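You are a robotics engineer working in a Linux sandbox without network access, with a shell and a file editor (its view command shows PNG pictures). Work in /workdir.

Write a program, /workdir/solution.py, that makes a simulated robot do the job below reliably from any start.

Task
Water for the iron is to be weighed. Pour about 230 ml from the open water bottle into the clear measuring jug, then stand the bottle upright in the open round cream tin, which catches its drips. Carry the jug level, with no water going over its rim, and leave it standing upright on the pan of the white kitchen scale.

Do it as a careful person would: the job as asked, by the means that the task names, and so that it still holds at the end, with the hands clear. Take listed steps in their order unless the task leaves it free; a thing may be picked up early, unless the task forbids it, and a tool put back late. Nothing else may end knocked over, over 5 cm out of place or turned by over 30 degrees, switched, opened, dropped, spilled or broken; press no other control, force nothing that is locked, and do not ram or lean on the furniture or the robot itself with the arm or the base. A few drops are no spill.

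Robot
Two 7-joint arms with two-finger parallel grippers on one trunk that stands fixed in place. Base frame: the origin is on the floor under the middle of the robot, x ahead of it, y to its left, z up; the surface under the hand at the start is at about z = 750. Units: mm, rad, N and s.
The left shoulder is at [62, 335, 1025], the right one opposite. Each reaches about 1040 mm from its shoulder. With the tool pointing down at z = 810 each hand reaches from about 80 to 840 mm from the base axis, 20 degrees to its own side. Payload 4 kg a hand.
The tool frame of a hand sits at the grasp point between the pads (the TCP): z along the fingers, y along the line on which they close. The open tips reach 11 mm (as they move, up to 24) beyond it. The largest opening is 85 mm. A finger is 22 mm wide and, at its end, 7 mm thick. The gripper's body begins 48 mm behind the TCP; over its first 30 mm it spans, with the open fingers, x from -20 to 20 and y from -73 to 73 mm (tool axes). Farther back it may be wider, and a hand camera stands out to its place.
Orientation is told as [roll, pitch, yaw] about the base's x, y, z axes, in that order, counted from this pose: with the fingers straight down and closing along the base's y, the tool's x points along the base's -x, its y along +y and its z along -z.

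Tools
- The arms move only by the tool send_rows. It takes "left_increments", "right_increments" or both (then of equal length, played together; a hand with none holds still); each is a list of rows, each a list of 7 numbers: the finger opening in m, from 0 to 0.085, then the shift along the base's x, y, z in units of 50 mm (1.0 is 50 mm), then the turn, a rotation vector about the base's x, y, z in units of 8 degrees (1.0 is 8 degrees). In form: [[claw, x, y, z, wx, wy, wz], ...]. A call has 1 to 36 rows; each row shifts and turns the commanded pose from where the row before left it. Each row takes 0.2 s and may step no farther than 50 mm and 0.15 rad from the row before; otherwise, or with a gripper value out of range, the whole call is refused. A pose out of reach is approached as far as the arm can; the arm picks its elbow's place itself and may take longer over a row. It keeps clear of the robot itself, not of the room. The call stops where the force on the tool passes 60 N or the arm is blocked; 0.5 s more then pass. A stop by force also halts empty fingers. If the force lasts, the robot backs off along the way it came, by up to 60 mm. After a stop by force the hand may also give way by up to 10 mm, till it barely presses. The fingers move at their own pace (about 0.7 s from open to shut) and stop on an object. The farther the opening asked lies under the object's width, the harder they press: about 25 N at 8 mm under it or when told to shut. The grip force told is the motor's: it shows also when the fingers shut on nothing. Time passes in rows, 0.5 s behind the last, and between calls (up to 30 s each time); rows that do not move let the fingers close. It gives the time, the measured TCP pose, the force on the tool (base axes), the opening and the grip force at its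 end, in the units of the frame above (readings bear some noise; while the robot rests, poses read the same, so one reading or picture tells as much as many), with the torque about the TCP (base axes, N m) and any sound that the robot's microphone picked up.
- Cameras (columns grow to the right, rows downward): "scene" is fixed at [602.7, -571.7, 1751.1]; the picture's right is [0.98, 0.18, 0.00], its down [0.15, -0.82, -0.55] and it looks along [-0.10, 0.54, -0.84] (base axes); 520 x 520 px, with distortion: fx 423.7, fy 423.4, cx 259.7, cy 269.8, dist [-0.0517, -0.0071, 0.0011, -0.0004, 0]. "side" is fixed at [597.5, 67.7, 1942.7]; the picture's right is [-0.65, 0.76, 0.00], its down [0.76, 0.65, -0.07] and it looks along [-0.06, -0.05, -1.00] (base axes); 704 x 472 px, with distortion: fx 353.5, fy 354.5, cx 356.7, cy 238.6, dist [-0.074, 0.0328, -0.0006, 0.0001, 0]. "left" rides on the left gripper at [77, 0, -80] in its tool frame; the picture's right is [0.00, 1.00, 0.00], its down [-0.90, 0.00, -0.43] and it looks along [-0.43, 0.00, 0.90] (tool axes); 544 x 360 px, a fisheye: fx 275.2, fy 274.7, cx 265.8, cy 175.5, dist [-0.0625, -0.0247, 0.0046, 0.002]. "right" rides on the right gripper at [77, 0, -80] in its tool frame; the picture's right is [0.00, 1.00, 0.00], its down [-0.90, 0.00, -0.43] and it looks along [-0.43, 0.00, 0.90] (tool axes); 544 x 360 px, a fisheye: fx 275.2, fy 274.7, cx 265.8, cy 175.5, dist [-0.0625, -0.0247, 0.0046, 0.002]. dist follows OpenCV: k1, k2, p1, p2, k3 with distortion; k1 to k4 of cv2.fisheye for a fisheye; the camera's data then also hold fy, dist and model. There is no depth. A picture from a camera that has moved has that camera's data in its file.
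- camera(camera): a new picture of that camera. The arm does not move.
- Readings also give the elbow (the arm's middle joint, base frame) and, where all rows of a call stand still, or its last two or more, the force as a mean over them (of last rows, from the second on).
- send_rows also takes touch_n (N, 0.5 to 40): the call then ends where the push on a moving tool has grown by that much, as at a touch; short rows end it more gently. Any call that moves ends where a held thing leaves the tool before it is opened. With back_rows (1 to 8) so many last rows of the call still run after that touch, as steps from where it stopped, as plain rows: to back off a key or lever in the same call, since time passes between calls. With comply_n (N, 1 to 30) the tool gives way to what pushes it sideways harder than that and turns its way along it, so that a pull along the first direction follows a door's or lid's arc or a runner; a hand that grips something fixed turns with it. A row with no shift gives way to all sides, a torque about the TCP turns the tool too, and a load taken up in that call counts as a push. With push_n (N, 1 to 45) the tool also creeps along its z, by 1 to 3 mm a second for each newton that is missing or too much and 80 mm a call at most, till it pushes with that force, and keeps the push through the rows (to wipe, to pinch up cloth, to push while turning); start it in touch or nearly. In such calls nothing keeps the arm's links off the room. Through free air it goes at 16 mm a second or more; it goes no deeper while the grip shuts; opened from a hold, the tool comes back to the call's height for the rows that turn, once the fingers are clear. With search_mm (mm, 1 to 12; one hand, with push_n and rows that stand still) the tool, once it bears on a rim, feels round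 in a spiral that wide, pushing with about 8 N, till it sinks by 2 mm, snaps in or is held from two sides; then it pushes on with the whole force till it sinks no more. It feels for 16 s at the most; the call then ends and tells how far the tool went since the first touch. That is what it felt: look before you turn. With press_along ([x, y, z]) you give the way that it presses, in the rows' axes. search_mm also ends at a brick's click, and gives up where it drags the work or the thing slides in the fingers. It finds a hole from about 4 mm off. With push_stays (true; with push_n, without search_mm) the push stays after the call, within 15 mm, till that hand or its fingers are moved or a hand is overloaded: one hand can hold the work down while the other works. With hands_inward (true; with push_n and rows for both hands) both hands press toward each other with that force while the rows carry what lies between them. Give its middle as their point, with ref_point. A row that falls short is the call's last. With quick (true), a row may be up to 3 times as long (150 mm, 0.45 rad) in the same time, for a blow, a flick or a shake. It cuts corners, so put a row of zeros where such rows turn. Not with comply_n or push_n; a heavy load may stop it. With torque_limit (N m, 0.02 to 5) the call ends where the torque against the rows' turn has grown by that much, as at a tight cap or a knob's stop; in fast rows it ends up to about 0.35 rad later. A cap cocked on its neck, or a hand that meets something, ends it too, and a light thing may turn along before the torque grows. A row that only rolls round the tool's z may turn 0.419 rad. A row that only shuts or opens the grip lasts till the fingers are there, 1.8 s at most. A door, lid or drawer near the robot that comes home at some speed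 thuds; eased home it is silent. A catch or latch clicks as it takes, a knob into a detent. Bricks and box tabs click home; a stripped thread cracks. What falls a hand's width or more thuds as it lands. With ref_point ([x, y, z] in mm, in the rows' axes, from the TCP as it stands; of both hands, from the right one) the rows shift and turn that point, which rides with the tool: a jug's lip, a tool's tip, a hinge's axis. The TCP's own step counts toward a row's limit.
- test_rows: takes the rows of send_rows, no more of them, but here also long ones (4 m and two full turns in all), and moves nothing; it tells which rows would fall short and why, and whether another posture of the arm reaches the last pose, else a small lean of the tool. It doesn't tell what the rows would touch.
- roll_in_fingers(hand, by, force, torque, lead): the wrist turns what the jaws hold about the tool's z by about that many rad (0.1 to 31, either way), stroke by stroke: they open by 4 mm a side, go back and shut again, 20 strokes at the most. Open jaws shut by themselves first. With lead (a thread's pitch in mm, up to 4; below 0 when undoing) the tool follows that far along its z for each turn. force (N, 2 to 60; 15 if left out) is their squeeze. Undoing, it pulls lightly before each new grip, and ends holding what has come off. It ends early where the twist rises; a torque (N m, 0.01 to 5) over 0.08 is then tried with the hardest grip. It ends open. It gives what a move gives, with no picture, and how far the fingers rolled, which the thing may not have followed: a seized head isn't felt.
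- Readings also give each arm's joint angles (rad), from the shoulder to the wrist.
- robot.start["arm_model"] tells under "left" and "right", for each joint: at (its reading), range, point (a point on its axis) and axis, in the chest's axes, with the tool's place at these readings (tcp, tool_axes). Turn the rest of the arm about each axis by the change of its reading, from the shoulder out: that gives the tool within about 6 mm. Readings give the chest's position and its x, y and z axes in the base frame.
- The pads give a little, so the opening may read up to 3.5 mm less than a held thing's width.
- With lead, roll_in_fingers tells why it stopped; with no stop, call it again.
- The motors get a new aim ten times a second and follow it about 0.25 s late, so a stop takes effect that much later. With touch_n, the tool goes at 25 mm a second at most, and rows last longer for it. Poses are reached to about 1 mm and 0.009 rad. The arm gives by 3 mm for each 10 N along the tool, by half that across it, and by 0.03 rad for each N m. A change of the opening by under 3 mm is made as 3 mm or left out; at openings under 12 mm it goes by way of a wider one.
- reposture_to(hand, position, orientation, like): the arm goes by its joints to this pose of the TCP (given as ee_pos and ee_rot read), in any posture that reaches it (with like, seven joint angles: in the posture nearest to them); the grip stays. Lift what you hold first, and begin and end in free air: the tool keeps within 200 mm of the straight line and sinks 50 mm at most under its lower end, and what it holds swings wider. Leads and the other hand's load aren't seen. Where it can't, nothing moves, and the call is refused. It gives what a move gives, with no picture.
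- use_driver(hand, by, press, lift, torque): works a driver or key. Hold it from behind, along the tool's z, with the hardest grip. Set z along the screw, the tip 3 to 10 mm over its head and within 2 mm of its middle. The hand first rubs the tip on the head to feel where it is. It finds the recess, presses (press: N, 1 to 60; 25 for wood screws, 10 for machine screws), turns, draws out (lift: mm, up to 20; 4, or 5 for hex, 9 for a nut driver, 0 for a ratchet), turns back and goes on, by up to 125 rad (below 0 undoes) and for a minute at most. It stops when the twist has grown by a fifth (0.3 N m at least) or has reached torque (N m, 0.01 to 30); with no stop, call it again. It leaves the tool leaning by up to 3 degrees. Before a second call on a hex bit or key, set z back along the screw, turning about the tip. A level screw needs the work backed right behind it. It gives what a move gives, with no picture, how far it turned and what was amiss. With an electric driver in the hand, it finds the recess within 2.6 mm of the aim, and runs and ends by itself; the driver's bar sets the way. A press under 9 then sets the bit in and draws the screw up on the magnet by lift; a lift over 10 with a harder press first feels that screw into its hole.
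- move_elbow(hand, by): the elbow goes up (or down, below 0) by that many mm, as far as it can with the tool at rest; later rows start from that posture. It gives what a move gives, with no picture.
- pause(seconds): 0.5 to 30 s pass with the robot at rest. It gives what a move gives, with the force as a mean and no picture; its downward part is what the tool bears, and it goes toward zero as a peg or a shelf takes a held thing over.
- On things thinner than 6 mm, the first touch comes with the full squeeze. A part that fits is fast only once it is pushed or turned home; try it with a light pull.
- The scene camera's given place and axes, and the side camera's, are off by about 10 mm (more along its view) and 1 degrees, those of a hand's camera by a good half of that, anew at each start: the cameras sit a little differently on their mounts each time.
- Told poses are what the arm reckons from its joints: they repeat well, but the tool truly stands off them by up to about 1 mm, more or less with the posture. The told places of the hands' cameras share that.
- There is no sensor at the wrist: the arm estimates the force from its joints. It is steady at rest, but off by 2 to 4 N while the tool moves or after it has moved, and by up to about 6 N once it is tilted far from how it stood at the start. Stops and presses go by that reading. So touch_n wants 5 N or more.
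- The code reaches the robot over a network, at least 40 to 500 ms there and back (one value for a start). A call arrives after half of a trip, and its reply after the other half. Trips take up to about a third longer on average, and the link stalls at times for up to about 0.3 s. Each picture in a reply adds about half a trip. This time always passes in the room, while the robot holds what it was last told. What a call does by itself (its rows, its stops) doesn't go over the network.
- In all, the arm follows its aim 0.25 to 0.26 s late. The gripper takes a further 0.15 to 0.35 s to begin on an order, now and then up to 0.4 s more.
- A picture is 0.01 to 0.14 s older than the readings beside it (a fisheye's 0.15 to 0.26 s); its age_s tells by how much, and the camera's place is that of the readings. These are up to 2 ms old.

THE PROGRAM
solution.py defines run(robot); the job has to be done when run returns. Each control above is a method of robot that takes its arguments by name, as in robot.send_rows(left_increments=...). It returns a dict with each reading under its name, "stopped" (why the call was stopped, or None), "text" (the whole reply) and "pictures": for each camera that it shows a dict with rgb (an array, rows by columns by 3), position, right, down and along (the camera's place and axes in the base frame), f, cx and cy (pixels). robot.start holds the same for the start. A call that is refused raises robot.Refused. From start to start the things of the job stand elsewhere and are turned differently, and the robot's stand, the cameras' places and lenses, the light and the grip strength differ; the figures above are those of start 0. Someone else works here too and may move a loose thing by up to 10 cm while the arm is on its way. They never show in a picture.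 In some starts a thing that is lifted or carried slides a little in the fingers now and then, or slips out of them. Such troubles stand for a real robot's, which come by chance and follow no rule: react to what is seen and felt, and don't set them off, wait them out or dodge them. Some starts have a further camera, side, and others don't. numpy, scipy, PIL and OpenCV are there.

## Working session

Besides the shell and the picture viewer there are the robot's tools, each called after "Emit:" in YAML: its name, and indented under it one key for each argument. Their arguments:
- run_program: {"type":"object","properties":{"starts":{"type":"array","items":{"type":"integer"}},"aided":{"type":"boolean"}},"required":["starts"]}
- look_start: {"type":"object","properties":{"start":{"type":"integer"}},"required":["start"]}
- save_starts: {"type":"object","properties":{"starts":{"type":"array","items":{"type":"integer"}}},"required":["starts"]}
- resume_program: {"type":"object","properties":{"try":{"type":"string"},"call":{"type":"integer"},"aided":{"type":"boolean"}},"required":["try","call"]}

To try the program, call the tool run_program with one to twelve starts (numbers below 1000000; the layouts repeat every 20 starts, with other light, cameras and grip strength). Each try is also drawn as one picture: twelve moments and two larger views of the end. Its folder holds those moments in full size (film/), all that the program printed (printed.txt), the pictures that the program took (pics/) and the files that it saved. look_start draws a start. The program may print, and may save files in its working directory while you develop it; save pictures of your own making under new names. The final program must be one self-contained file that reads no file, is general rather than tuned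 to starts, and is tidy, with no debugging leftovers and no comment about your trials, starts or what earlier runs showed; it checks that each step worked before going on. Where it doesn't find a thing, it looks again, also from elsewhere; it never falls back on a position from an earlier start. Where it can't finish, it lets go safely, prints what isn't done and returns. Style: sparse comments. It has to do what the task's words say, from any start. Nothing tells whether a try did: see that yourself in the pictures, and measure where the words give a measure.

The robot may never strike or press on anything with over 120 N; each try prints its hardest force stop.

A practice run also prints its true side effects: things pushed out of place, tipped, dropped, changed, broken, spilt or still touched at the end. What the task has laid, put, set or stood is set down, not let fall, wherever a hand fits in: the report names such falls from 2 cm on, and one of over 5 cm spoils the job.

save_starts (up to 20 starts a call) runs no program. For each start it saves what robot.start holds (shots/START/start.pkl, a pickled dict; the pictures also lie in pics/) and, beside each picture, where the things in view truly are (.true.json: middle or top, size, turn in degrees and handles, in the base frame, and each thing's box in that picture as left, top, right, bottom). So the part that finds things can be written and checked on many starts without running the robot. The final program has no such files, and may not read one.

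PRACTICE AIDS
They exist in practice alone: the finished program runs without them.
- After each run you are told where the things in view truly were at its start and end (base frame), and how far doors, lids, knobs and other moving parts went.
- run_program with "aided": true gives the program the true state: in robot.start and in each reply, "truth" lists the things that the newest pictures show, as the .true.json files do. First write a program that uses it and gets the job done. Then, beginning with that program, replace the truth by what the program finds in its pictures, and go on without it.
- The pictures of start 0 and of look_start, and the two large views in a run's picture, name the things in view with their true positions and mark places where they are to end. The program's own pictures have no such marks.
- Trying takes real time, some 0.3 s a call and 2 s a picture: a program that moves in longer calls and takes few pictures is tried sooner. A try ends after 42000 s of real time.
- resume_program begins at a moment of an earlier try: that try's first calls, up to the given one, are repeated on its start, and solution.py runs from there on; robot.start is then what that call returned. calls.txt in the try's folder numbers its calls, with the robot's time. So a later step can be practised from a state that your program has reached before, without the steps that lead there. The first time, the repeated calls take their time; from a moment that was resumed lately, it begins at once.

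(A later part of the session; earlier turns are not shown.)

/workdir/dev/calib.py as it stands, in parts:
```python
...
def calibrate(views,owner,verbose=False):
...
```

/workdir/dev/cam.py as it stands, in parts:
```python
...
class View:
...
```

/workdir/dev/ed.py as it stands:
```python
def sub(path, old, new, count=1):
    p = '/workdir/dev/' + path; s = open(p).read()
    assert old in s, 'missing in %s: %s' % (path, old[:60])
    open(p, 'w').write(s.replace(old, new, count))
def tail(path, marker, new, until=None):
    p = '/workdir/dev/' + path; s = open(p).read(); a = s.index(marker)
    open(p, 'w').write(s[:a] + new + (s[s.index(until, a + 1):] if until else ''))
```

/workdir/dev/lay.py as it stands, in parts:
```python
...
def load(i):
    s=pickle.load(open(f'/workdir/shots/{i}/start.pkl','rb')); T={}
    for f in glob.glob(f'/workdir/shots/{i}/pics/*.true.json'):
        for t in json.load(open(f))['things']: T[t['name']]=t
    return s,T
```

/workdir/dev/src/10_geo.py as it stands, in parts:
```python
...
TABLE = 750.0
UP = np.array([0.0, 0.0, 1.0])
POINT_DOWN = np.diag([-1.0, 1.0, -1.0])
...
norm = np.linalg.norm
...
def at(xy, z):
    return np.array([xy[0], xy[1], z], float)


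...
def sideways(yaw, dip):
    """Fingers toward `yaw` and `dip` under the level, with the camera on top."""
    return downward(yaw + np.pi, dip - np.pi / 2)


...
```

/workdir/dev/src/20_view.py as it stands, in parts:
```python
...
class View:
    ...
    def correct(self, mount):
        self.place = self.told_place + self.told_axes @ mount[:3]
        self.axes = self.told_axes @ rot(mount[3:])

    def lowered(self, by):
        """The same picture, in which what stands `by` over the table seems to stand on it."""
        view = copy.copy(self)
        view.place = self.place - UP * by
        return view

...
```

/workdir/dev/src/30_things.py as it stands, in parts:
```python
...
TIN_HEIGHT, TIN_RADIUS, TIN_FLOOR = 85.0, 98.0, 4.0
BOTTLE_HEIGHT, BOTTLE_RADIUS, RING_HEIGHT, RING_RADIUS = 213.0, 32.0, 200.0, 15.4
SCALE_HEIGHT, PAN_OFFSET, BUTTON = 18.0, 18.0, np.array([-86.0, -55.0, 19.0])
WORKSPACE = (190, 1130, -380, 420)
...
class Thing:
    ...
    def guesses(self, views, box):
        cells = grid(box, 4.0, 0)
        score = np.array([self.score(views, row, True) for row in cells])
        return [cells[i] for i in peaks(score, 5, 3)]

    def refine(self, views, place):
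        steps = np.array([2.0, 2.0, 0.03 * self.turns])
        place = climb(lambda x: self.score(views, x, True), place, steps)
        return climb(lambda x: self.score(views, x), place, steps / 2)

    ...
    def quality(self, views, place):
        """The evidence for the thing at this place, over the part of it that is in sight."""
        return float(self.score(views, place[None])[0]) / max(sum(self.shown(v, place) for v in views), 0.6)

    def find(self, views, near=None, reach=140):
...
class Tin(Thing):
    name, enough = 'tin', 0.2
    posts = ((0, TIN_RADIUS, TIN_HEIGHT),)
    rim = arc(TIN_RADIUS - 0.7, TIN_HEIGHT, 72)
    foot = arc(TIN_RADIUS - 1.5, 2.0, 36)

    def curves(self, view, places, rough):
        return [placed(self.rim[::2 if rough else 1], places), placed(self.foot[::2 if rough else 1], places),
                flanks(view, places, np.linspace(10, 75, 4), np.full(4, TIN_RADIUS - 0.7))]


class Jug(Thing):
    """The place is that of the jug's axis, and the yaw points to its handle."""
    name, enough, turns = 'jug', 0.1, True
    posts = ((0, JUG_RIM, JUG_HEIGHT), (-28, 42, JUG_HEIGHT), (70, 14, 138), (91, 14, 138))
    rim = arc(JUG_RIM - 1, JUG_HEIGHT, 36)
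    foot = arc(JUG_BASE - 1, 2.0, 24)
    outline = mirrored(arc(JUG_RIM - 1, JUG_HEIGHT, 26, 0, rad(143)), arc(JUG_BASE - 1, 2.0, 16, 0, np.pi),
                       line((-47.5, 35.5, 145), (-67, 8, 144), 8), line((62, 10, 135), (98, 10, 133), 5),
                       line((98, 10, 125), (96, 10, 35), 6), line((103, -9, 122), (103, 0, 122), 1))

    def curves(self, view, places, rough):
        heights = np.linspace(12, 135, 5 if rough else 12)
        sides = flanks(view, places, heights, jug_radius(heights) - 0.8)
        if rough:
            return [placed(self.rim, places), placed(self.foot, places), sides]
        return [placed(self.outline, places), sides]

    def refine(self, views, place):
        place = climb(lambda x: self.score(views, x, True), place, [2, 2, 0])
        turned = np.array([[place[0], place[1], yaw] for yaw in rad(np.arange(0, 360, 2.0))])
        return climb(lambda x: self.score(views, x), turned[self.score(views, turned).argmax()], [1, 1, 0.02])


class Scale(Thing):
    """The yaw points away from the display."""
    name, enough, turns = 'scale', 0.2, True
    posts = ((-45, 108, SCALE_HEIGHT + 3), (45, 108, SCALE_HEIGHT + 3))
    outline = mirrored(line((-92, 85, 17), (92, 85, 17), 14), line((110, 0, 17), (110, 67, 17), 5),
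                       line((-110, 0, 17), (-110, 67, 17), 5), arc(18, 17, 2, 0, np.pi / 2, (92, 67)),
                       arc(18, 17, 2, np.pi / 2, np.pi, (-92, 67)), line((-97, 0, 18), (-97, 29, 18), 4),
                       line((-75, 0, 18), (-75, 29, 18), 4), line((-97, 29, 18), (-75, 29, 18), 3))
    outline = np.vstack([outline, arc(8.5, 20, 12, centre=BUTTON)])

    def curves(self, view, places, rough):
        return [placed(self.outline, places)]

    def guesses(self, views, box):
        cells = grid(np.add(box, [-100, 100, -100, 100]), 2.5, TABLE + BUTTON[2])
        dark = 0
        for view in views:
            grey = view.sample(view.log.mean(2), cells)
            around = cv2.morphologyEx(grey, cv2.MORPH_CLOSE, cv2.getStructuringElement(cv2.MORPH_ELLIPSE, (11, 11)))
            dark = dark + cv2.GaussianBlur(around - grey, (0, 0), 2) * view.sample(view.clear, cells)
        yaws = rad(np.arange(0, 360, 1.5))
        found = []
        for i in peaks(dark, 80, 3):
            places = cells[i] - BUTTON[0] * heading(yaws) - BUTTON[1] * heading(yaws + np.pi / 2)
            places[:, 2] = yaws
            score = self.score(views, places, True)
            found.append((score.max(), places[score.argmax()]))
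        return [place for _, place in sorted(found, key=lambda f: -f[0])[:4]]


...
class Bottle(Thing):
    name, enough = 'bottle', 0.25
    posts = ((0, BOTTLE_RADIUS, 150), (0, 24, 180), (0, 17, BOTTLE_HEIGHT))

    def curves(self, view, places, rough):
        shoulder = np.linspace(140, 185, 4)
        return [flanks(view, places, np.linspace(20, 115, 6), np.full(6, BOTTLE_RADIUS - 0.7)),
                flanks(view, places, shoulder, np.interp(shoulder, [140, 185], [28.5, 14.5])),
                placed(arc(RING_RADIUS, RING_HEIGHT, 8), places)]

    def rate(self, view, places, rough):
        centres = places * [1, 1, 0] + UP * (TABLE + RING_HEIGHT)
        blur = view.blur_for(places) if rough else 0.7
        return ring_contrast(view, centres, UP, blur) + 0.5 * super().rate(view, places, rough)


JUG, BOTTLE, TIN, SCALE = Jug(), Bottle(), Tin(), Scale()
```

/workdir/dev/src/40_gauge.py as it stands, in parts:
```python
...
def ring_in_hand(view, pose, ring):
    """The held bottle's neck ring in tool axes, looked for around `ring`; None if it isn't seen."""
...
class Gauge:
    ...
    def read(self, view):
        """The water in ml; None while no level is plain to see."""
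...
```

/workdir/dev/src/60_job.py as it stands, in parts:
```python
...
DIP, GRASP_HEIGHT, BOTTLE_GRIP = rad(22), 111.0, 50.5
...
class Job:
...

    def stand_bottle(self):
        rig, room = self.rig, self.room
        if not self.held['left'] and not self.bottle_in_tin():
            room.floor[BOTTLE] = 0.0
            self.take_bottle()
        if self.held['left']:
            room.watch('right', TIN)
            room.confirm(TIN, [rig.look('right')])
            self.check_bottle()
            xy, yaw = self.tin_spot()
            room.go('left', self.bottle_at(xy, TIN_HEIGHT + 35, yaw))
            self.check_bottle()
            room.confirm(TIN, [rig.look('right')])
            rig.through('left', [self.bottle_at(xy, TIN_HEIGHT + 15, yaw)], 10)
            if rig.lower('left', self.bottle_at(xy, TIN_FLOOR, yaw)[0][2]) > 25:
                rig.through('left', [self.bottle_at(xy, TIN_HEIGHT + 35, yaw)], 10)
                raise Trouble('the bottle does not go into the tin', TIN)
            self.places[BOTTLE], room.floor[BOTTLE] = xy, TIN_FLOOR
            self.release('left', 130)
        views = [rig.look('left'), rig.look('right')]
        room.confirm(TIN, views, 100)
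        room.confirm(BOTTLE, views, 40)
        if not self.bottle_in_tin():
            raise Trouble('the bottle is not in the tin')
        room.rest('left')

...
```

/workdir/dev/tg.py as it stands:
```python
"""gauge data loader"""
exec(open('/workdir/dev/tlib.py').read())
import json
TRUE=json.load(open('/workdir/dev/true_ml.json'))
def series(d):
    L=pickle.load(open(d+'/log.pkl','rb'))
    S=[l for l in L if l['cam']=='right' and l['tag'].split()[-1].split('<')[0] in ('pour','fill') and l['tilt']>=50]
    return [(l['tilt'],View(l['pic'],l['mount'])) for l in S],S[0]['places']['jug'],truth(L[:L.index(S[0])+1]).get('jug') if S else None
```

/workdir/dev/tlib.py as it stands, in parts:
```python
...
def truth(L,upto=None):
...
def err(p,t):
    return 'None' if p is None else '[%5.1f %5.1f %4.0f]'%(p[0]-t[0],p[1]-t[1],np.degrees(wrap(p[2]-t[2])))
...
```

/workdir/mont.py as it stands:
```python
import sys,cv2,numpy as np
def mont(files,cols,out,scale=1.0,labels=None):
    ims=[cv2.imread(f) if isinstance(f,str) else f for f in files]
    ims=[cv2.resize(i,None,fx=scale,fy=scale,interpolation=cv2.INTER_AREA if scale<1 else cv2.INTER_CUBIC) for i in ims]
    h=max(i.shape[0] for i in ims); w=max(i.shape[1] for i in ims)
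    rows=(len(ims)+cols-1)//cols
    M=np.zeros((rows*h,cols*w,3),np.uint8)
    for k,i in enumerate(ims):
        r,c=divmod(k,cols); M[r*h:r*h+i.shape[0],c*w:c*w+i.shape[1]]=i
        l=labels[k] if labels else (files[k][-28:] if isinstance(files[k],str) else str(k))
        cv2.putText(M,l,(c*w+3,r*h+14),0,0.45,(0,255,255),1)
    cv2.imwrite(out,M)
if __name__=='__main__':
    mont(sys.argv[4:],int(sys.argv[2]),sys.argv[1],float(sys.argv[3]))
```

View /workdir/v/a.png

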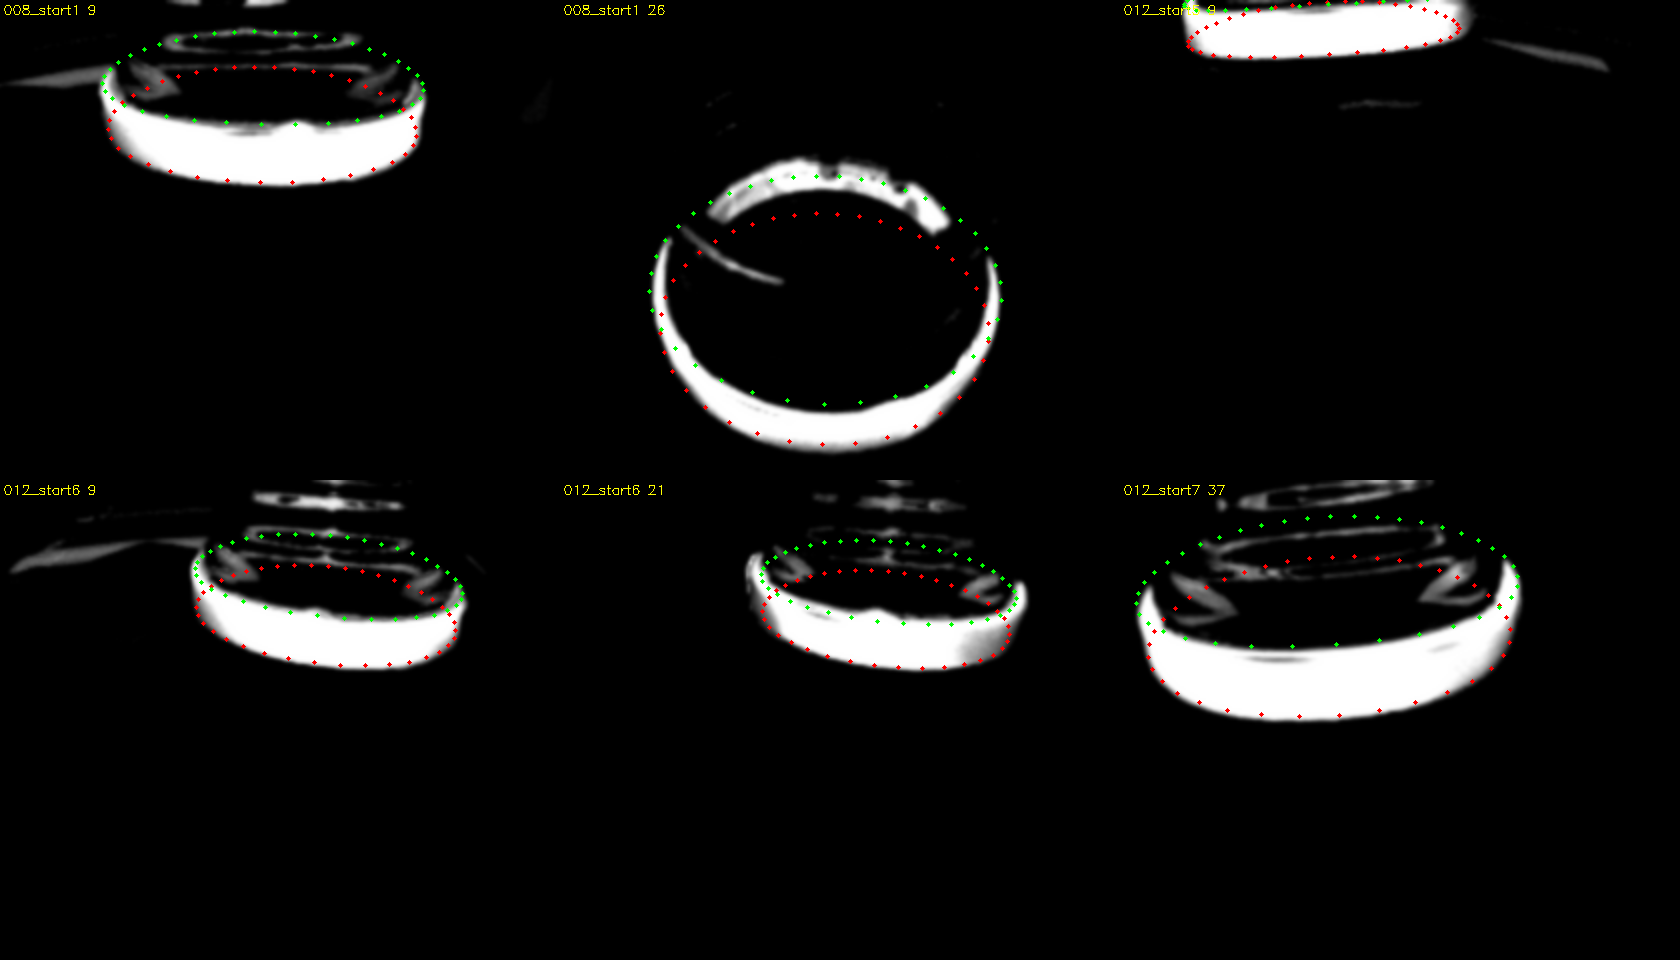

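```bash
cd /workdir/dev; cat > t10.py <<'EOF'
exec(open('/workdir/dev/tlib.py').read())
ax=sideways(0,DIP).T@UP; expected=ax*(RING_HEIGHT-GRASP_HEIGHT); side=np.cross(ax,[0,1,0])
RING_RADIUS=float(sys.argv[1])
for d in '008_start1 010_start1 010_start3 012_start0 012_start2 012_start4 012_start5 012_start6 012_start7'.split():
    L=pickle.load(open(f'/workdir/runs/{d}/log.pkl','rb')); o=[]; first=None
    for l in L:
        r=l['r']
        if l['cam']!='left' or r['left_grip_width']>70: continue
        R=Rotation.from_euler('xyz', r['left_ee_rot']).as_matrix() @ POINT_DOWN; p=np.array(r['left_ee_pos'])
        v=View(l['pic'],l['mount'])
        ring=ring_in_hand(v,(p,R),expected)
        t=[t for t in r.get('truth',[]) if t['name']=='water bottle'][0]
        if 'take_bottle' in l['tag'].split()[1][:12] or first is None:
            first=ring; tr=R.T@(at(t['centre'],TABLE+RING_HEIGHT)-p); o.append('| err a%.1f y%.1f s%.1f trueS %.1f |'%((ring-tr)@ax,(ring-tr)[1],(ring-tr)@side,tr@side))
        else: o.append('None' if ring is None else '%.1f,%.1f'%((ring-first)@ax,(ring-first)@side))
    print(d,' '.join(o))
EOF
python3 t10.py 15.4; python3 t10.py 14.2
```

```text
008_start1 | err a-3.4 y-0.6 s6.0 trueS -5.1 | -0.0,-0.0 0.1,-0.2 -3.1,-2.4 -3.1,-2.6 -3.5,-2.4 -3.8,-2.0 -3.6,-2.0 -10.0,-7.6 -13.6,-14.9
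010_start1 | err a-4.0 y0.7 s9.3 trueS 2.4 | -0.5,-0.4 -0.2,-0.5 0.9,-1.3 0.6,-0.7 0.1,-0.0 0.3,-0.7 0.3,-0.6 0.3,0.0 -0.4,-1.9 -4.3,-5.2
010_start3 | err a-3.0 y1.3 s3.9 trueS 4.2 | -0.2,0.1 -0.1,-0.4 0.8,-0.2 1.3,-0.1 1.4,-0.4 1.5,-0.2 1.7,-0.3 1.9,-0.1 1.4,0.1 -0.0,0.0 0.5,-1.6
012_start0 | err a-3.5 y-1.0 s1.6 trueS 5.8 | -0.3,0.3 -0.2,-0.2 0.7,-0.5 0.7,-0.3 0.1,-0.1 0.3,-0.3 0.4,0.1 0.6,0.0 0.0,-0.0 -0.1,-0.4
012_start2 | err a-4.3 y4.7 s6.0 trueS 4.7 | -0.6,0.9 -0.4,0.8 0.9,-0.3 1.4,-0.4 1.3,0.0 1.2,-0.0 1.3,-0.2 1.3,-0.1 -0.4,0.2 0.3,-0.8
012_start4 | err a-2.4 y3.0 s4.0 trueS 4.1 | 0.5,-0.3 0.1,-0.7 0.1,-0.2 0.4,-0.1 0.4,-0.5 0.5,-0.1 -0.0,0.6 -0.4,3.2 0.2,-0.1 -0.3,-0.9
012_start5 | err a-4.3 y-0.6 s8.1 trueS 9.3 | | err a-4.9 y-1.0 s7.5 trueS 6.1 | | err a-4.9 y-1.5 s6.8 trueS 2.3 | -0.8,-0.7 -2.9,-5.4 -2.3,-5.2 -2.1,-4.6 -2.3,-4.9 -2.5,-4.0 -2.3,-4.4 -2.1,-4.6 -2.8,-4.5 -2.3,-5.1
012_start6 | err a-4.9 y3.8 s5.4 trueS 3.9 | -0.7,0.7 -0.2,-0.3 -1.0,0.7 -1.7,2.7 -1.9,2.9 -2.2,3.1 -1.9,2.2 -1.2,1.5 -1.9,1.6 -0.0,-1.2
012_start7 | err a-0.9 y1.7 s-1.7 trueS 7.1 | -0.2,-0.5 -3.1,-1.9 -5.3,-5.1 -5.2,-5.0 -4.9,-5.6 -5.2,-5.5 -5.4,-5.3 -5.7,-5.2 -5.9,-4.9 -5.2,-5.2 -5.2,-5.1 -5.2,-4.7
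008_start1 | err a-1.7 y-0.7 s1.8 trueS -5.1 | -0.1,-0.0 0.2,-0.4 -2.6,-2.3 -2.7,-2.4 -3.3,-2.1 -3.0,-2.3 -3.0,-2.1 -9.2,-7.0 -12.5,-13.7
010_start1 | err a-2.2 y0.5 s4.2 trueS 2.4 | -0.8,-0.1 -0.1,-0.7 0.8,-1.1 0.4,-0.4 0.1,-0.2 0.2,-0.4 0.0,-0.1 0.1,0.2 -0.5,-1.6 -4.0,-4.9
010_start3 | err a-1.8 y1.6 s-0.3 trueS 4.2 | -0.2,0.4 -0.1,-0.2 0.8,-0.1 1.2,0.3 1.2,-0.0 1.3,0.2 1.5,0.3 1.7,0.4 1.3,0.3 -0.1,0.2 0.4,-1.2
012_start0 | err a-1.5 y-1.6 s-2.8 trueS 5.8 | -0.3,0.3 -0.1,-0.3 0.5,-0.3 0.8,-0.4 0.2,-0.2 0.3,-0.3 0.3,0.3 0.5,0.1 -0.1,0.1 -0.2,-0.4
012_start2 | err a-2.5 y4.8 s1.1 trueS 4.7 | -0.4,0.4 -0.1,0.2 1.0,-0.6 1.5,-0.7 1.5,-0.3 1.5,-0.5 1.4,-0.4 1.3,-0.2 -0.2,-0.1 0.6,-1.4
012_start4 | err a-1.8 y2.6 s0.4 trueS 4.1 | 0.4,-0.0 0.1,-1.0 0.1,-0.3 0.3,0.4 0.2,0.5 0.4,0.5 0.1,0.6 0.5,0.7 0.2,-0.3 -0.1,-1.7
012_start5 | err a-3.3 y-0.2 s3.2 trueS 9.3 | | err a-3.9 y-0.6 s2.8 trueS 6.1 | | err a-3.7 y-1.1 s2.4 trueS 2.3 | -0.8,-0.5 -2.7,-4.9 -2.1,-4.7 -2.1,-4.1 -2.1,-4.5 -2.2,-3.8 -2.1,-4.0 -1.9,-4.2 -2.7,-3.9 -2.2,-4.5
012_start6 | err a-2.7 y3.0 s0.3 trueS 3.9 | -0.7,0.7 -0.5,0.0 -1.2,1.1 -1.7,2.7 -2.2,3.5 -1.7,2.2 -2.1,2.6 -0.9,0.9 -1.3,0.7 -0.2,-0.8
012_start7 | err a0.2 y2.0 s-5.5 trueS 7.1 | -0.2,-0.4 -2.7,-1.9 -4.9,-4.7 -4.8,-4.5 -4.5,-5.3 -4.8,-5.2 -4.8,-5.1 -5.4,-4.8 -5.4,-4.7 -4.9,-4.8 -4.7,-4.8 -4.8,-4.2
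```

```bash
cd /workdir/dev; cat t9.py; cat true_ml.json; python3 t9.py 010 012 2>&1 | cut -c1-330
```

```text
exec(open('tg.py').read())
for d in sorted(glob.glob('../runs/0[0-9][0-9]_*')):
    n=os.path.basename(d)
    if n[:3]<'008' or not os.path.exists(d+'/notes.txt') or 'read' not in open(d+'/notes.txt').read() or (sys.argv[1:] and not n.startswith(tuple(sys.argv[1:]))): continue
    S,p,t=series(d); g=Gauge(S[0][1],p,True); o=''
    for tilt,v in S[1:]:
        r=g.read(v); o+=' %.1f:%.0f'%(tilt,r or -1)
    print(n,o,'parts',np.array(g.parts),'true',TRUE.get(n))
M=pickle.load(open('fix0.pkl','rb'))
if not sys.argv[1:]:
  for run,tags,tr in (('006','h4 h5 h6 b1 b2 i3 i4 pend',230),('004','p84 p86 p88 p88b pend',209)):
    L=pickle.load(open(f'../runs/{run}_start0/log.pkl','rb')); D={l['tag']:l for l in L if l['cam']=='right'}
    g=Gauge(View(D['p72']['pic'],M['right']),truth(L[:3])['jug'],True)
    print(run,['%.0f'%g.read(View(D[t]['pic'],M['right'])) for t in tags.split()],np.array(g.parts),tr)
{"010_start1": 233, "010_start3": 242, "012_start0": 236, "012_start2": 248, "012_start4": 245, "012_start5": 242, "012_start7": 235}010_start1  80.0:-1 83.0:82 86.0:158 88.4:195 89.4:224 parts [ 0.7 31.8 34. ] true 233
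010_start3  80.0:-1 83.0:90 86.0:156 88.3:206 88.8:214 89.3:232 parts [ 0.2 32.8 34.3] true 242
Traceback (most recent call last):
  File "/workdir/dev/t9.py", line 8, in <module>
    print(n,o,'parts',np.array(g.parts),'true',TRUE.get(n))
                               ^^^^^^^
AttributeError: 'Gauge' object has no attribute 'parts'
```

```bash
cd /workdir/dev; cat tg.py t8.py; python3 rep.py 010 012 | sed 's/[0-9]*[bjts][0-9]*:[0-9X]*\/[.0-9]* //g' | cut -c1-600
```

```text
"""gauge data loader"""
exec(open('/workdir/dev/tlib.py').read())
import json
TRUE=json.load(open('/workdir/dev/true_ml.json'))
def series(d):
    L=pickle.load(open(d+'/log.pkl','rb'))
    S=[l for l in L if l['cam']=='right' and l['tag'].split()[-1].split('<')[0] in ('pour','fill') and l['tilt']>=50]
    return [(l['tilt'],View(l['pic'],l['mount'])) for l in S],S[0]['places']['jug'],truth(L[:L.index(S[0])+1]).get('jug') if S else None
exec(open('tg.py').read())
ims=[];lab=[]
for d in sys.argv[1:]:
    S,p,t=series('../runs/'+d); g=Gauge(S[0][1],p,True); print(d,err(p,t),err(g.place,t))
    for tilt,v in S[-4:]:
        c=v.sample(v.log,g.wall)-g.empty; c=c[:130][::-1]
        b=np.clip(160+c*400,0,255).astype(np.uint8); e=np.clip(128+(c[...,2]-c[...,0])*1500,0,255).astype(np.uint8)
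        im=cv2.resize(np.hstack([b,np.dstack([e]*3)])[:,:,::-1],None,fx=2,fy=2,interpolation=cv2.INTER_CUBIC)
        for h in range(0,60,10): cv2.line(im,(0,int((56.5-h)*4)),(12,int((56.5-h)*4)),(0,0,255),1)
        ims.append(im); lab.append('%s %.1f %.0f'%(d[-7:],tilt,g.read(v) or 0))
mont(ims,4,'/workdir/v/a.png',1.0,lab)
010_start1 10 SLIDE [-2.5 -0.2 3.7] 80.0°-1(.51,1.10) 83.0°76(.97,1.11) 86.0°163(1.03,1.06) 88.4°204(1.00,1.03) 89.4°234(1.02,1.07) 27 SLIDE [-5.8 -0. -5.1] | grip 14-17 elbow 886
010_start3 80.0°-1(.57,1.29) 83.0°83(.86,1.32) 86.0°167(.86,1.22) 88.3°215(.91,1.26) 88.8°219(.97,1.24) 89.3°242(.97,1.27) | grip 16-17 elbow 904
012_start0 80.0°37(.69,1.27) 83.0°103(1.09,1.30) 86.0°153(1.00,1.30) 88.8°221(.98,1.29) 88.8°223(1.15,1.31) 88.8°225(1.13,1.31) 89.1°233(.83,1.26) 89.1°235(.84,1.27) 89.1°235(.83,1.28) | grip 14-15 elbow 891
012_start2 10 SLIDE [-1.8 -0.2 2. ] 12 SLIDE [-0.4 0. 4.1] 13 SLIDE [-0.3 0. 3.2] 80.0°-1(.55,1.23) 83.0°101(1.24,1.28) 19 SLIDE [-0.1 0. 0.8] 86.0°144(.97,1.22) 21 SLIDE [-0.1 0. 0.4] 89.0°203(1.24,1.29) 89.0°212(1.18,1.28) 89.0°217(1.15,1.29) 25 SLIDE [-0.1 0. 1. ] 89.6°239(1.33,1.29) 89.6°238(1.13,1.29) 89.6°240(1.31,1.27) 30 SLIDE [-1. 0. -7.2] 31 SLIDE [ 1.4 0. -2.6] | grip 18-20 elbow 892
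012_start4 13 SLIDE [-0.7 0.1 4.3] 80.0°34(.77,1.26) 17 SLIDE [-0.2 0. 2.4] 83.0°88(.94,1.32) 86.0°148(1.24,1.32) 89.0°212(1.20,1.28) 89.0°215(1.25,1.29) 89.0°216(1.26,1.33) 89.5°229(1.31,1.30) 89.5°231(1.31,1.29) 89.5°240(.97,1.08) 30 SLIDE [-0.9 0. -6. ] | grip 16-17 elbow 888
012_start5 9 TROUBLE the bottle is not between the fingers 14 TROUBLE the bottle is not between the fingers 22 SLIDE [-6. -0.3 -2.7] 80.0°-1(.33,.82) 83.0°89(.97,1.04) 86.0°-1(.57,.84) 89.0°207(.83,.94) 89.0°202(.79,.92) 89.0°212(.75,.98) 89.8°230(.96,.99) 89.8°235(1.03,.92) 89.8°238(1.05,.92) | grip 13-17 elbow 933
012_start6 13 SLIDE [-3. 0.3 8.8] 15 SLIDE [-1. -0. 2.5] 80.0°46(.66,1.32) 17 SLIDE [-1.1 0. 5.3] 83.0°92(1.12,1.38) 19 SLIDE [-2.1 0. 8. ] 86.0°155(1.19,1.27) 21 SLIDE [-2.6 0. 7.5] 88.7°206(1.13,1.28) 88.7°221(1.20,1.29) 88.7°214(1.07,1.28) 25 SLIDE [-2.6 0. 10.2] 89.3°230(1.36,1.30) 89.3°237(1.02,1.15) 89.3°237(1.00,1.15) 30 SLIDE [-1.9 0. 0.3] 31 SLIDE [ 0.1 0. -1.4] 32 TROUBLE the left hand stopped short (out of reach) 32 TROUBLE the left hand stopped short (out of reach) 32 TROUBLE the left hand stopped short (out of reach) 34 TROUBLE the tin is not where it was 37 TROUBLE the bottle is 
012_start7 12 SLIDE [-4.2 0. -0.2] 13 SLIDE [-3.7 -0. -0.3] 14 TROUBLE the jug is not under the bottle 18 SLIDE [ 1.1 0. -2.1] 80.0°-1(.34,.96) 83.0°96(.77,1.12) 86.0°151(.96,1.11) 88.9°217(.96,1.06) 88.9°223(.95,1.11) 88.9°228(1.15,1.14) 89.1°235(1.15,1.12) 89.1°240(.88,1.09) 89.1°233(.95,1.12) | grip 13-20 elbow 911
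```

```bash
cd /workdir/dev; python3 - <<'EOF'
from ed import *
sub('src/30_things.py','213.0, 32.0, 200.0, 15.4','213.0, 32.0, 198.5, 14.4')
sub('src/30_things.py',"'tin', 0.2","'tin', 0.45")
sub('src/30_things.py',"'jug', 0.1, True","'jug', 0.35, True")
sub('src/30_things.py',"'scale', 0.2, True","'scale', 0.45, True")
sub('src/30_things.py',"'bottle', 0.25","'bottle', 0.33")
EOF
cat > t11.py <<'EOF'
"""survey + confirm qualities and errors on logged runs"""
exec(open('/workdir/dev/tlib.py').read())
if len(sys.argv)>2: RING_HEIGHT,RING_RADIUS=float(sys.argv[1]),float(sys.argv[2])
for d in sorted(glob.glob('/workdir/runs/007*')+glob.glob('/workdir/runs/01[02]*')):
    L=pickle.load(open(d+'/log.pkl','rb')); n=os.path.basename(d)
    H=[l for l in L if l['cam'] in('left','right')]
    shots=[(l['cam'],View(l['pic'])) for l in H[:7]]
    m=[l['mount'] for l in H if l.get('mount') is not None]
    if m:
        M={l['cam']:l['mount'] for l in H if l.get('mount') is not None}
        for h,v in shots: v.correct(M[h])
    else: calibrate(shots)
    T=truth(H[:7]); V=[v for _,v in shots]
    p=BOTTLE.find(V,T['bottle']+[20,10,0],60); o='%s survey %s q%.2f'%(n,err(p,T['bottle'])[:12],BOTTLE.quality(V,T['bottle'] if p is None else p))
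    for i,l in enumerate(H):
        if i>6 and l['cam']=='left' and l['r']['left_grip_width']>80 and ('take_bottle' in l['tag'] or 'stand_bottle' in l['tag']):
            t=truth([l]).get('bottle')
            if t is None: continue
            v=View(l['pic'],l['mount']).lowered(l['floor']['bottle']); p=BOTTLE.find([v],t+[3,3,0],30)
            f=(t-at(v.place,0))*[1,1,0]; f/=norm(f)
            o+=' | %d '%i+('None q%.2f'%BOTTLE.quality([v],t) if p is None else 'd%.1f s%.1f q%.2f'%((p-t)@f,(p-t)@np.cross(UP,f),BOTTLE.quality([v],p)))
    print(o)
EOF
(python3 t11.py > /tmp/a.txt &  python3 t11.py 200 15.4 > /tmp/b.txt; wait); cat /tmp/a.txt; echo; cat /tmp/b.txt
```

```text
007_start1 survey None q0.30
007_start10 survey [ -0.9   0.4 q0.53
007_start13 survey [ -0.4   0.0 q0.43
007_start3 survey None q0.31
007_start5 survey [  0.3   1.0 q0.70
007_start7 survey [  0.2   2.1 q0.46
007_start8 survey [ -1.5  -1.3 q0.46
007_start9 survey [ -2.5  -2.6 q0.46
010_start1 survey None q0.30 | 7 d0.5 s0.1 q0.84 | 8 d0.8 s0.1 q0.81 | 29 d0.5 s-0.5 q1.01
010_start3 survey None q0.29 | 7 d-0.8 s-0.4 q0.74 | 8 d-0.5 s-0.4 q0.86 | 31 d-1.3 s0.2 q0.87
012_start0 survey [ -0.5   0.1 q0.51 | 7 d-2.0 s1.2 q0.69 | 8 d-2.4 s1.2 q0.78 | 33 d-3.8 s1.5 q0.87
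012_start2 survey [ -0.5  -2.1 q0.40 | 7 d-0.7 s-3.0 q0.81 | 8 d-1.1 s-3.0 q0.85 | 33 d-0.8 s-3.4 q1.00
012_start4 survey [ -0.9  -0.9 q0.47 | 7 d-0.4 s-1.7 q0.82 | 8 d-0.3 s-1.9 q0.91 | 33 d-2.9 s-1.5 q0.94
012_start5 survey [ -1.9  -1.3 q0.66 | 7 d-1.2 s0.6 q0.90 | 8 d-4.6 s-0.2 q1.13 | 12 d-1.9 s1.4 q0.91 | 13 d-3.7 s0.7 q1.08 | 17 d-1.6 s0.6 q0.89 | 18 d-1.2 s1.3 q1.10 | 43 d-1.3 s0.9 q1.01
012_start6 survey [ -0.9   0.7 q0.57 | 7 d1.6 s-0.5 q0.73 | 8 d0.3 s-0.8 q0.75 | 33 None q-0.01 | 37 None q-0.00
012_start7 survey [ -1.1   3.0 q0.49 | 7 d-3.9 s-1.4 q0.85 | 8 d-2.1 s-0.0 q0.76 | 39 d-2.5 s-1.5 q0.71

007_start1 survey [  0.5  -0.6 q0.36
007_start10 survey [ -0.6   0.5 q0.57
007_start13 survey [ -0.4  -0.3 q0.46
007_start3 survey [  0.8   0.1 q0.35
007_start5 survey [  0.1   1.0 q0.74
007_start7 survey [ -0.6   1.6 q0.48
007_start8 survey [ -1.4  -1.4 q0.46
007_start9 survey [ -2.8  -2.2 q0.45
010_start1 survey [  0.5  -0.9 q0.37 | 7 d-0.1 s0.0 q0.83 | 8 d-1.1 s-0.2 q1.00 | 29 d-0.5 s-0.5 q1.04
010_start3 survey [  0.4   0.2 q0.34 | 7 d-1.6 s-0.7 q0.78 | 8 d-2.4 s-0.8 q0.89 | 31 d-3.6 s-0.2 q1.03
012_start0 survey [  0.0  -0.8 q0.51 | 7 d-2.9 s1.0 q0.71 | 8 d-3.8 s1.3 q1.01 | 33 d-6.0 s1.5 q1.05
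012_start2 survey [ -0.3  -2.8 q0.41 | 7 d-1.6 s-3.0 q0.82 | 8 d-2.8 s-3.6 q0.99 | 33 d-3.0 s-3.4 q1.09
012_start4 survey [ -1.2   0.1 q0.50 | 7 d-1.0 s-1.8 q0.83 | 8 d-2.1 s-1.9 q1.10 | 33 d-4.9 s-1.6 q1.10
012_start5 survey [ -1.9  -1.0 q0.64 | 7 d-1.8 s0.4 q0.89 | 8 d-6.8 s-1.0 q0.88 | 12 d-2.8 s1.4 q0.90 | 13 d-6.1 s0.1 q0.85 | 17 d-2.6 s0.6 q0.90 | 18 d-2.8 s1.2 q0.97 | 43 d-2.7 s0.7 q1.08
012_start6 survey [ -0.8   0.8 q0.60 | 7 d0.8 s-1.0 q0.84 | 8 d-2.0 s-2.3 q0.97 | 33 None q-0.01 | 37 None q-0.00
012_start7 survey [ -1.1   2.8 q0.50 | 7 d-5.0 s-1.5 q0.86 | 8 d-4.7 s-1.1 q1.09 | 39 d-4.0 s-1.9 q0.85
```

```bash
cd /workdir/dev; python3 - <<'EOF'
from ed import *
sub('src/30_things.py','213.0, 32.0, 198.5, 14.4','213.0, 32.0, 200.0, 15.4')
EOF
python3 rep.py 010 012 | sed -E 's/[0-9.]+°[-0-9]+\([^)]*\) //g; s/[0-9]+ SLIDE \[[^]]*\] //g' | cut -c1-420
cat > t12.py <<'EOF'
"""survey: true quality and best false peak"""
exec(open('/workdir/dev/tlib.py').read())
for d in sorted(glob.glob('/workdir/runs/007*')+glob.glob('/workdir/runs/012*'))[int(sys.argv[1])::2]:
    L=pickle.load(open(d+'/log.pkl','rb')); n=os.path.basename(d)
    H=[l for l in L if l['cam'] in('left','right')]
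    shots=[(l['cam'],View(l['pic'])) for l in H[:7]]
    M={l['cam']:l['mount'] for l in H if l.get('mount') is not None}
    if M:
        for h,v in shots: v.correct(M[h])
    else: calibrate(shots)
    T=truth(H[:7]); V=[v for _,v in shots]; o=n
    for th in (JUG,BOTTLE,TIN,SCALE):
        F=[th.refine(V,g) for g in th.guesses(V,WORKSPACE)]
        good=[th.quality(V,f) for f in F if norm((f-T[th.name])[:2])<12]; bad=[th.quality(V,f) for f in F if norm((f-T[th.name])[:2])>=12]
        o+='  %s %.2f/%.2f'%(th.name,max(good or [0]),max(bad or [0]))
    print(o,flush=True)
EOF
(python3 t12.py 0 > /tmp/a.txt &  python3 t12.py 1 > /tmp/b.txt; wait); sort /tmp/a.txt /tmp/b.txt
```

```text
010_start1 7b:1/.83 8b:1/1.00 11j:2/.77 25t:3/1.21 28t:1/1.14 30t2:1/1.18 30b2:5/.74 31s:1/1.44 32j:2/.70 33j:1/.67 34s:1/1.21 35j:3/.70 35s:0/1.38 | grip 14-17 elbow 886
010_start3 7b:2/.78 8b:1/.89 11j:2/1.01 27t:4/1.21 30t:1/1.16 32t2:4/.98 32b2:2/.74 33s:1/1.69 34j:1/.88 35j:0/.81 36s:1/1.29 37j:3/.79 37s:0/1.43 | grip 16-17 elbow 904
012_start0 7b:4/.71 8b:1/1.01 11j:0/.85 29t:2/1.29 32t:3/1.18 34t2:3/.85 34b2:2/.56 35s:3/1.46 36j:3/.74 37j:4/.74 38s:3/1.42 39j:5/.61 39s:1/1.46 | grip 14-15 elbow 891
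012_start2 7b:5/.82 8b:1/.99 11j:1/.80 29t:6/1.29 32t:2/1.17 34t2:5/.95 34b2:5/.76 35s:3/1.52 36j:4/.97 37j:0/.89 38s:1/1.20 39j:3/.74 39s:1/1.36 | grip 18-20 elbow 892
012_start4 7b:1/.83 8b:1/1.10 11j:1/.84 29t:4/1.32 32t:2/1.18 34t2:2/1.06 34b2:2/.79 35s:4/1.49 36j:2/.84 37j:2/.89 38s:4/.79 39j:4/.79 39s:3/1.27 | grip 16-17 elbow 888
012_start5 7b:3/.89 8b:5/.88 9 TROUBLE the bottle is not between the fingers 11b2:6/.65 12b:2/.90 13b:4/.85 14 TROUBLE the bottle is not between the fingers 16b2:5/.65 17b:1/.90 18b:0/.97 21j:2/.69 39t:7/1.05 42t:3/.98 44t2:3/.91 44b2:4/.64 45s:2/1.28 46j:4/.63 47j:1/.61 48s:1/1.08 49j:4/.58 49s:1/1.15 | grip 13-17 elbow 933
012_start6 7b:2/.84 8b:3/.97 11j:0/.90 29t:3/1.28 32t:4/1.23 32 TROUBLE the left hand stopped short (out of reach) 32 TROUBLE the left hand stopped short (out of reach) 32 TROUBLE the left hand stopped short (out of reach) 34t2:174/.29 34 TROUBLE the tin is not where it was 36t2:113/.20 37b:131/.26 37 TROUBLE the bottle is not where it was 39b2:X/-0.01 40b3:X/-0.01 41b4:X/-0.02 42b5:X/-0.04 42 TROUBLE the bottle is n
012_start7 7b:2/.86 8b:1/1.09 11j:1/.76 14 TROUBLE the jug is not under the bottle 16j2:27/.70 17j:6/.72 35t:4/1.28 38t:2/1.11 40t2:4/1.06 40b2:5/.77 41s:2/1.35 42j:6/.78 43j:7/.62 44s:2/1.09 45j:2/.61 45s:1/1.44 | grip 13-20 elbow 911
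007_start1  jug 0.80/0.23  bottle 0.36/0.17  tin 1.37/0.33  scale 1.38/0.44
007_start10  jug 0.71/0.25  bottle 0.57/0.16  tin 1.29/0.37  scale 1.61/0.64
007_start13  jug 0.84/0.38  bottle 0.46/0.12  tin 1.43/0.35  scale 1.24/0.59
007_start3  jug 0.82/0.31  bottle 0.35/0.16  tin 1.40/0.38  scale 1.37/0.54
007_start5  jug 0.71/0.33  bottle 0.74/0.16  tin 1.49/0.31  scale 1.22/0.44
007_start7  jug 0.77/0.39  bottle 0.48/0.12  tin 1.57/0.34  scale 1.24/0.57
007_start8  jug 0.76/0.25  bottle 0.46/0.10  tin 1.34/0.33  scale 1.41/0.47
007_start9  jug 0.62/0.33  bottle 0.45/0.13  tin 1.43/0.33  scale 1.33/0.68
012_start0  jug 0.75/0.24  bottle 0.51/0.11  tin 1.29/0.34  scale 1.51/0.76
012_start2  jug 0.82/0.27  bottle 0.41/0.19  tin 1.32/0.32  scale 1.29/0.50
012_start4  jug 0.89/0.32  bottle 0.50/0.14  tin 1.39/0.32  scale 1.36/0.44
012_start5  jug 0.72/0.21  bottle 0.64/0.14  tin 1.33/0.32  scale 1.11/0.47
012_start6  jug 0.77/0.38  bottle 0.60/0.13  tin 1.56/0.35  scale 1.57/0.50
012_start7  jug 0.78/0.42  bottle 0.50/0.13  tin 1.50/0.33  scale 1.27/0.57
```

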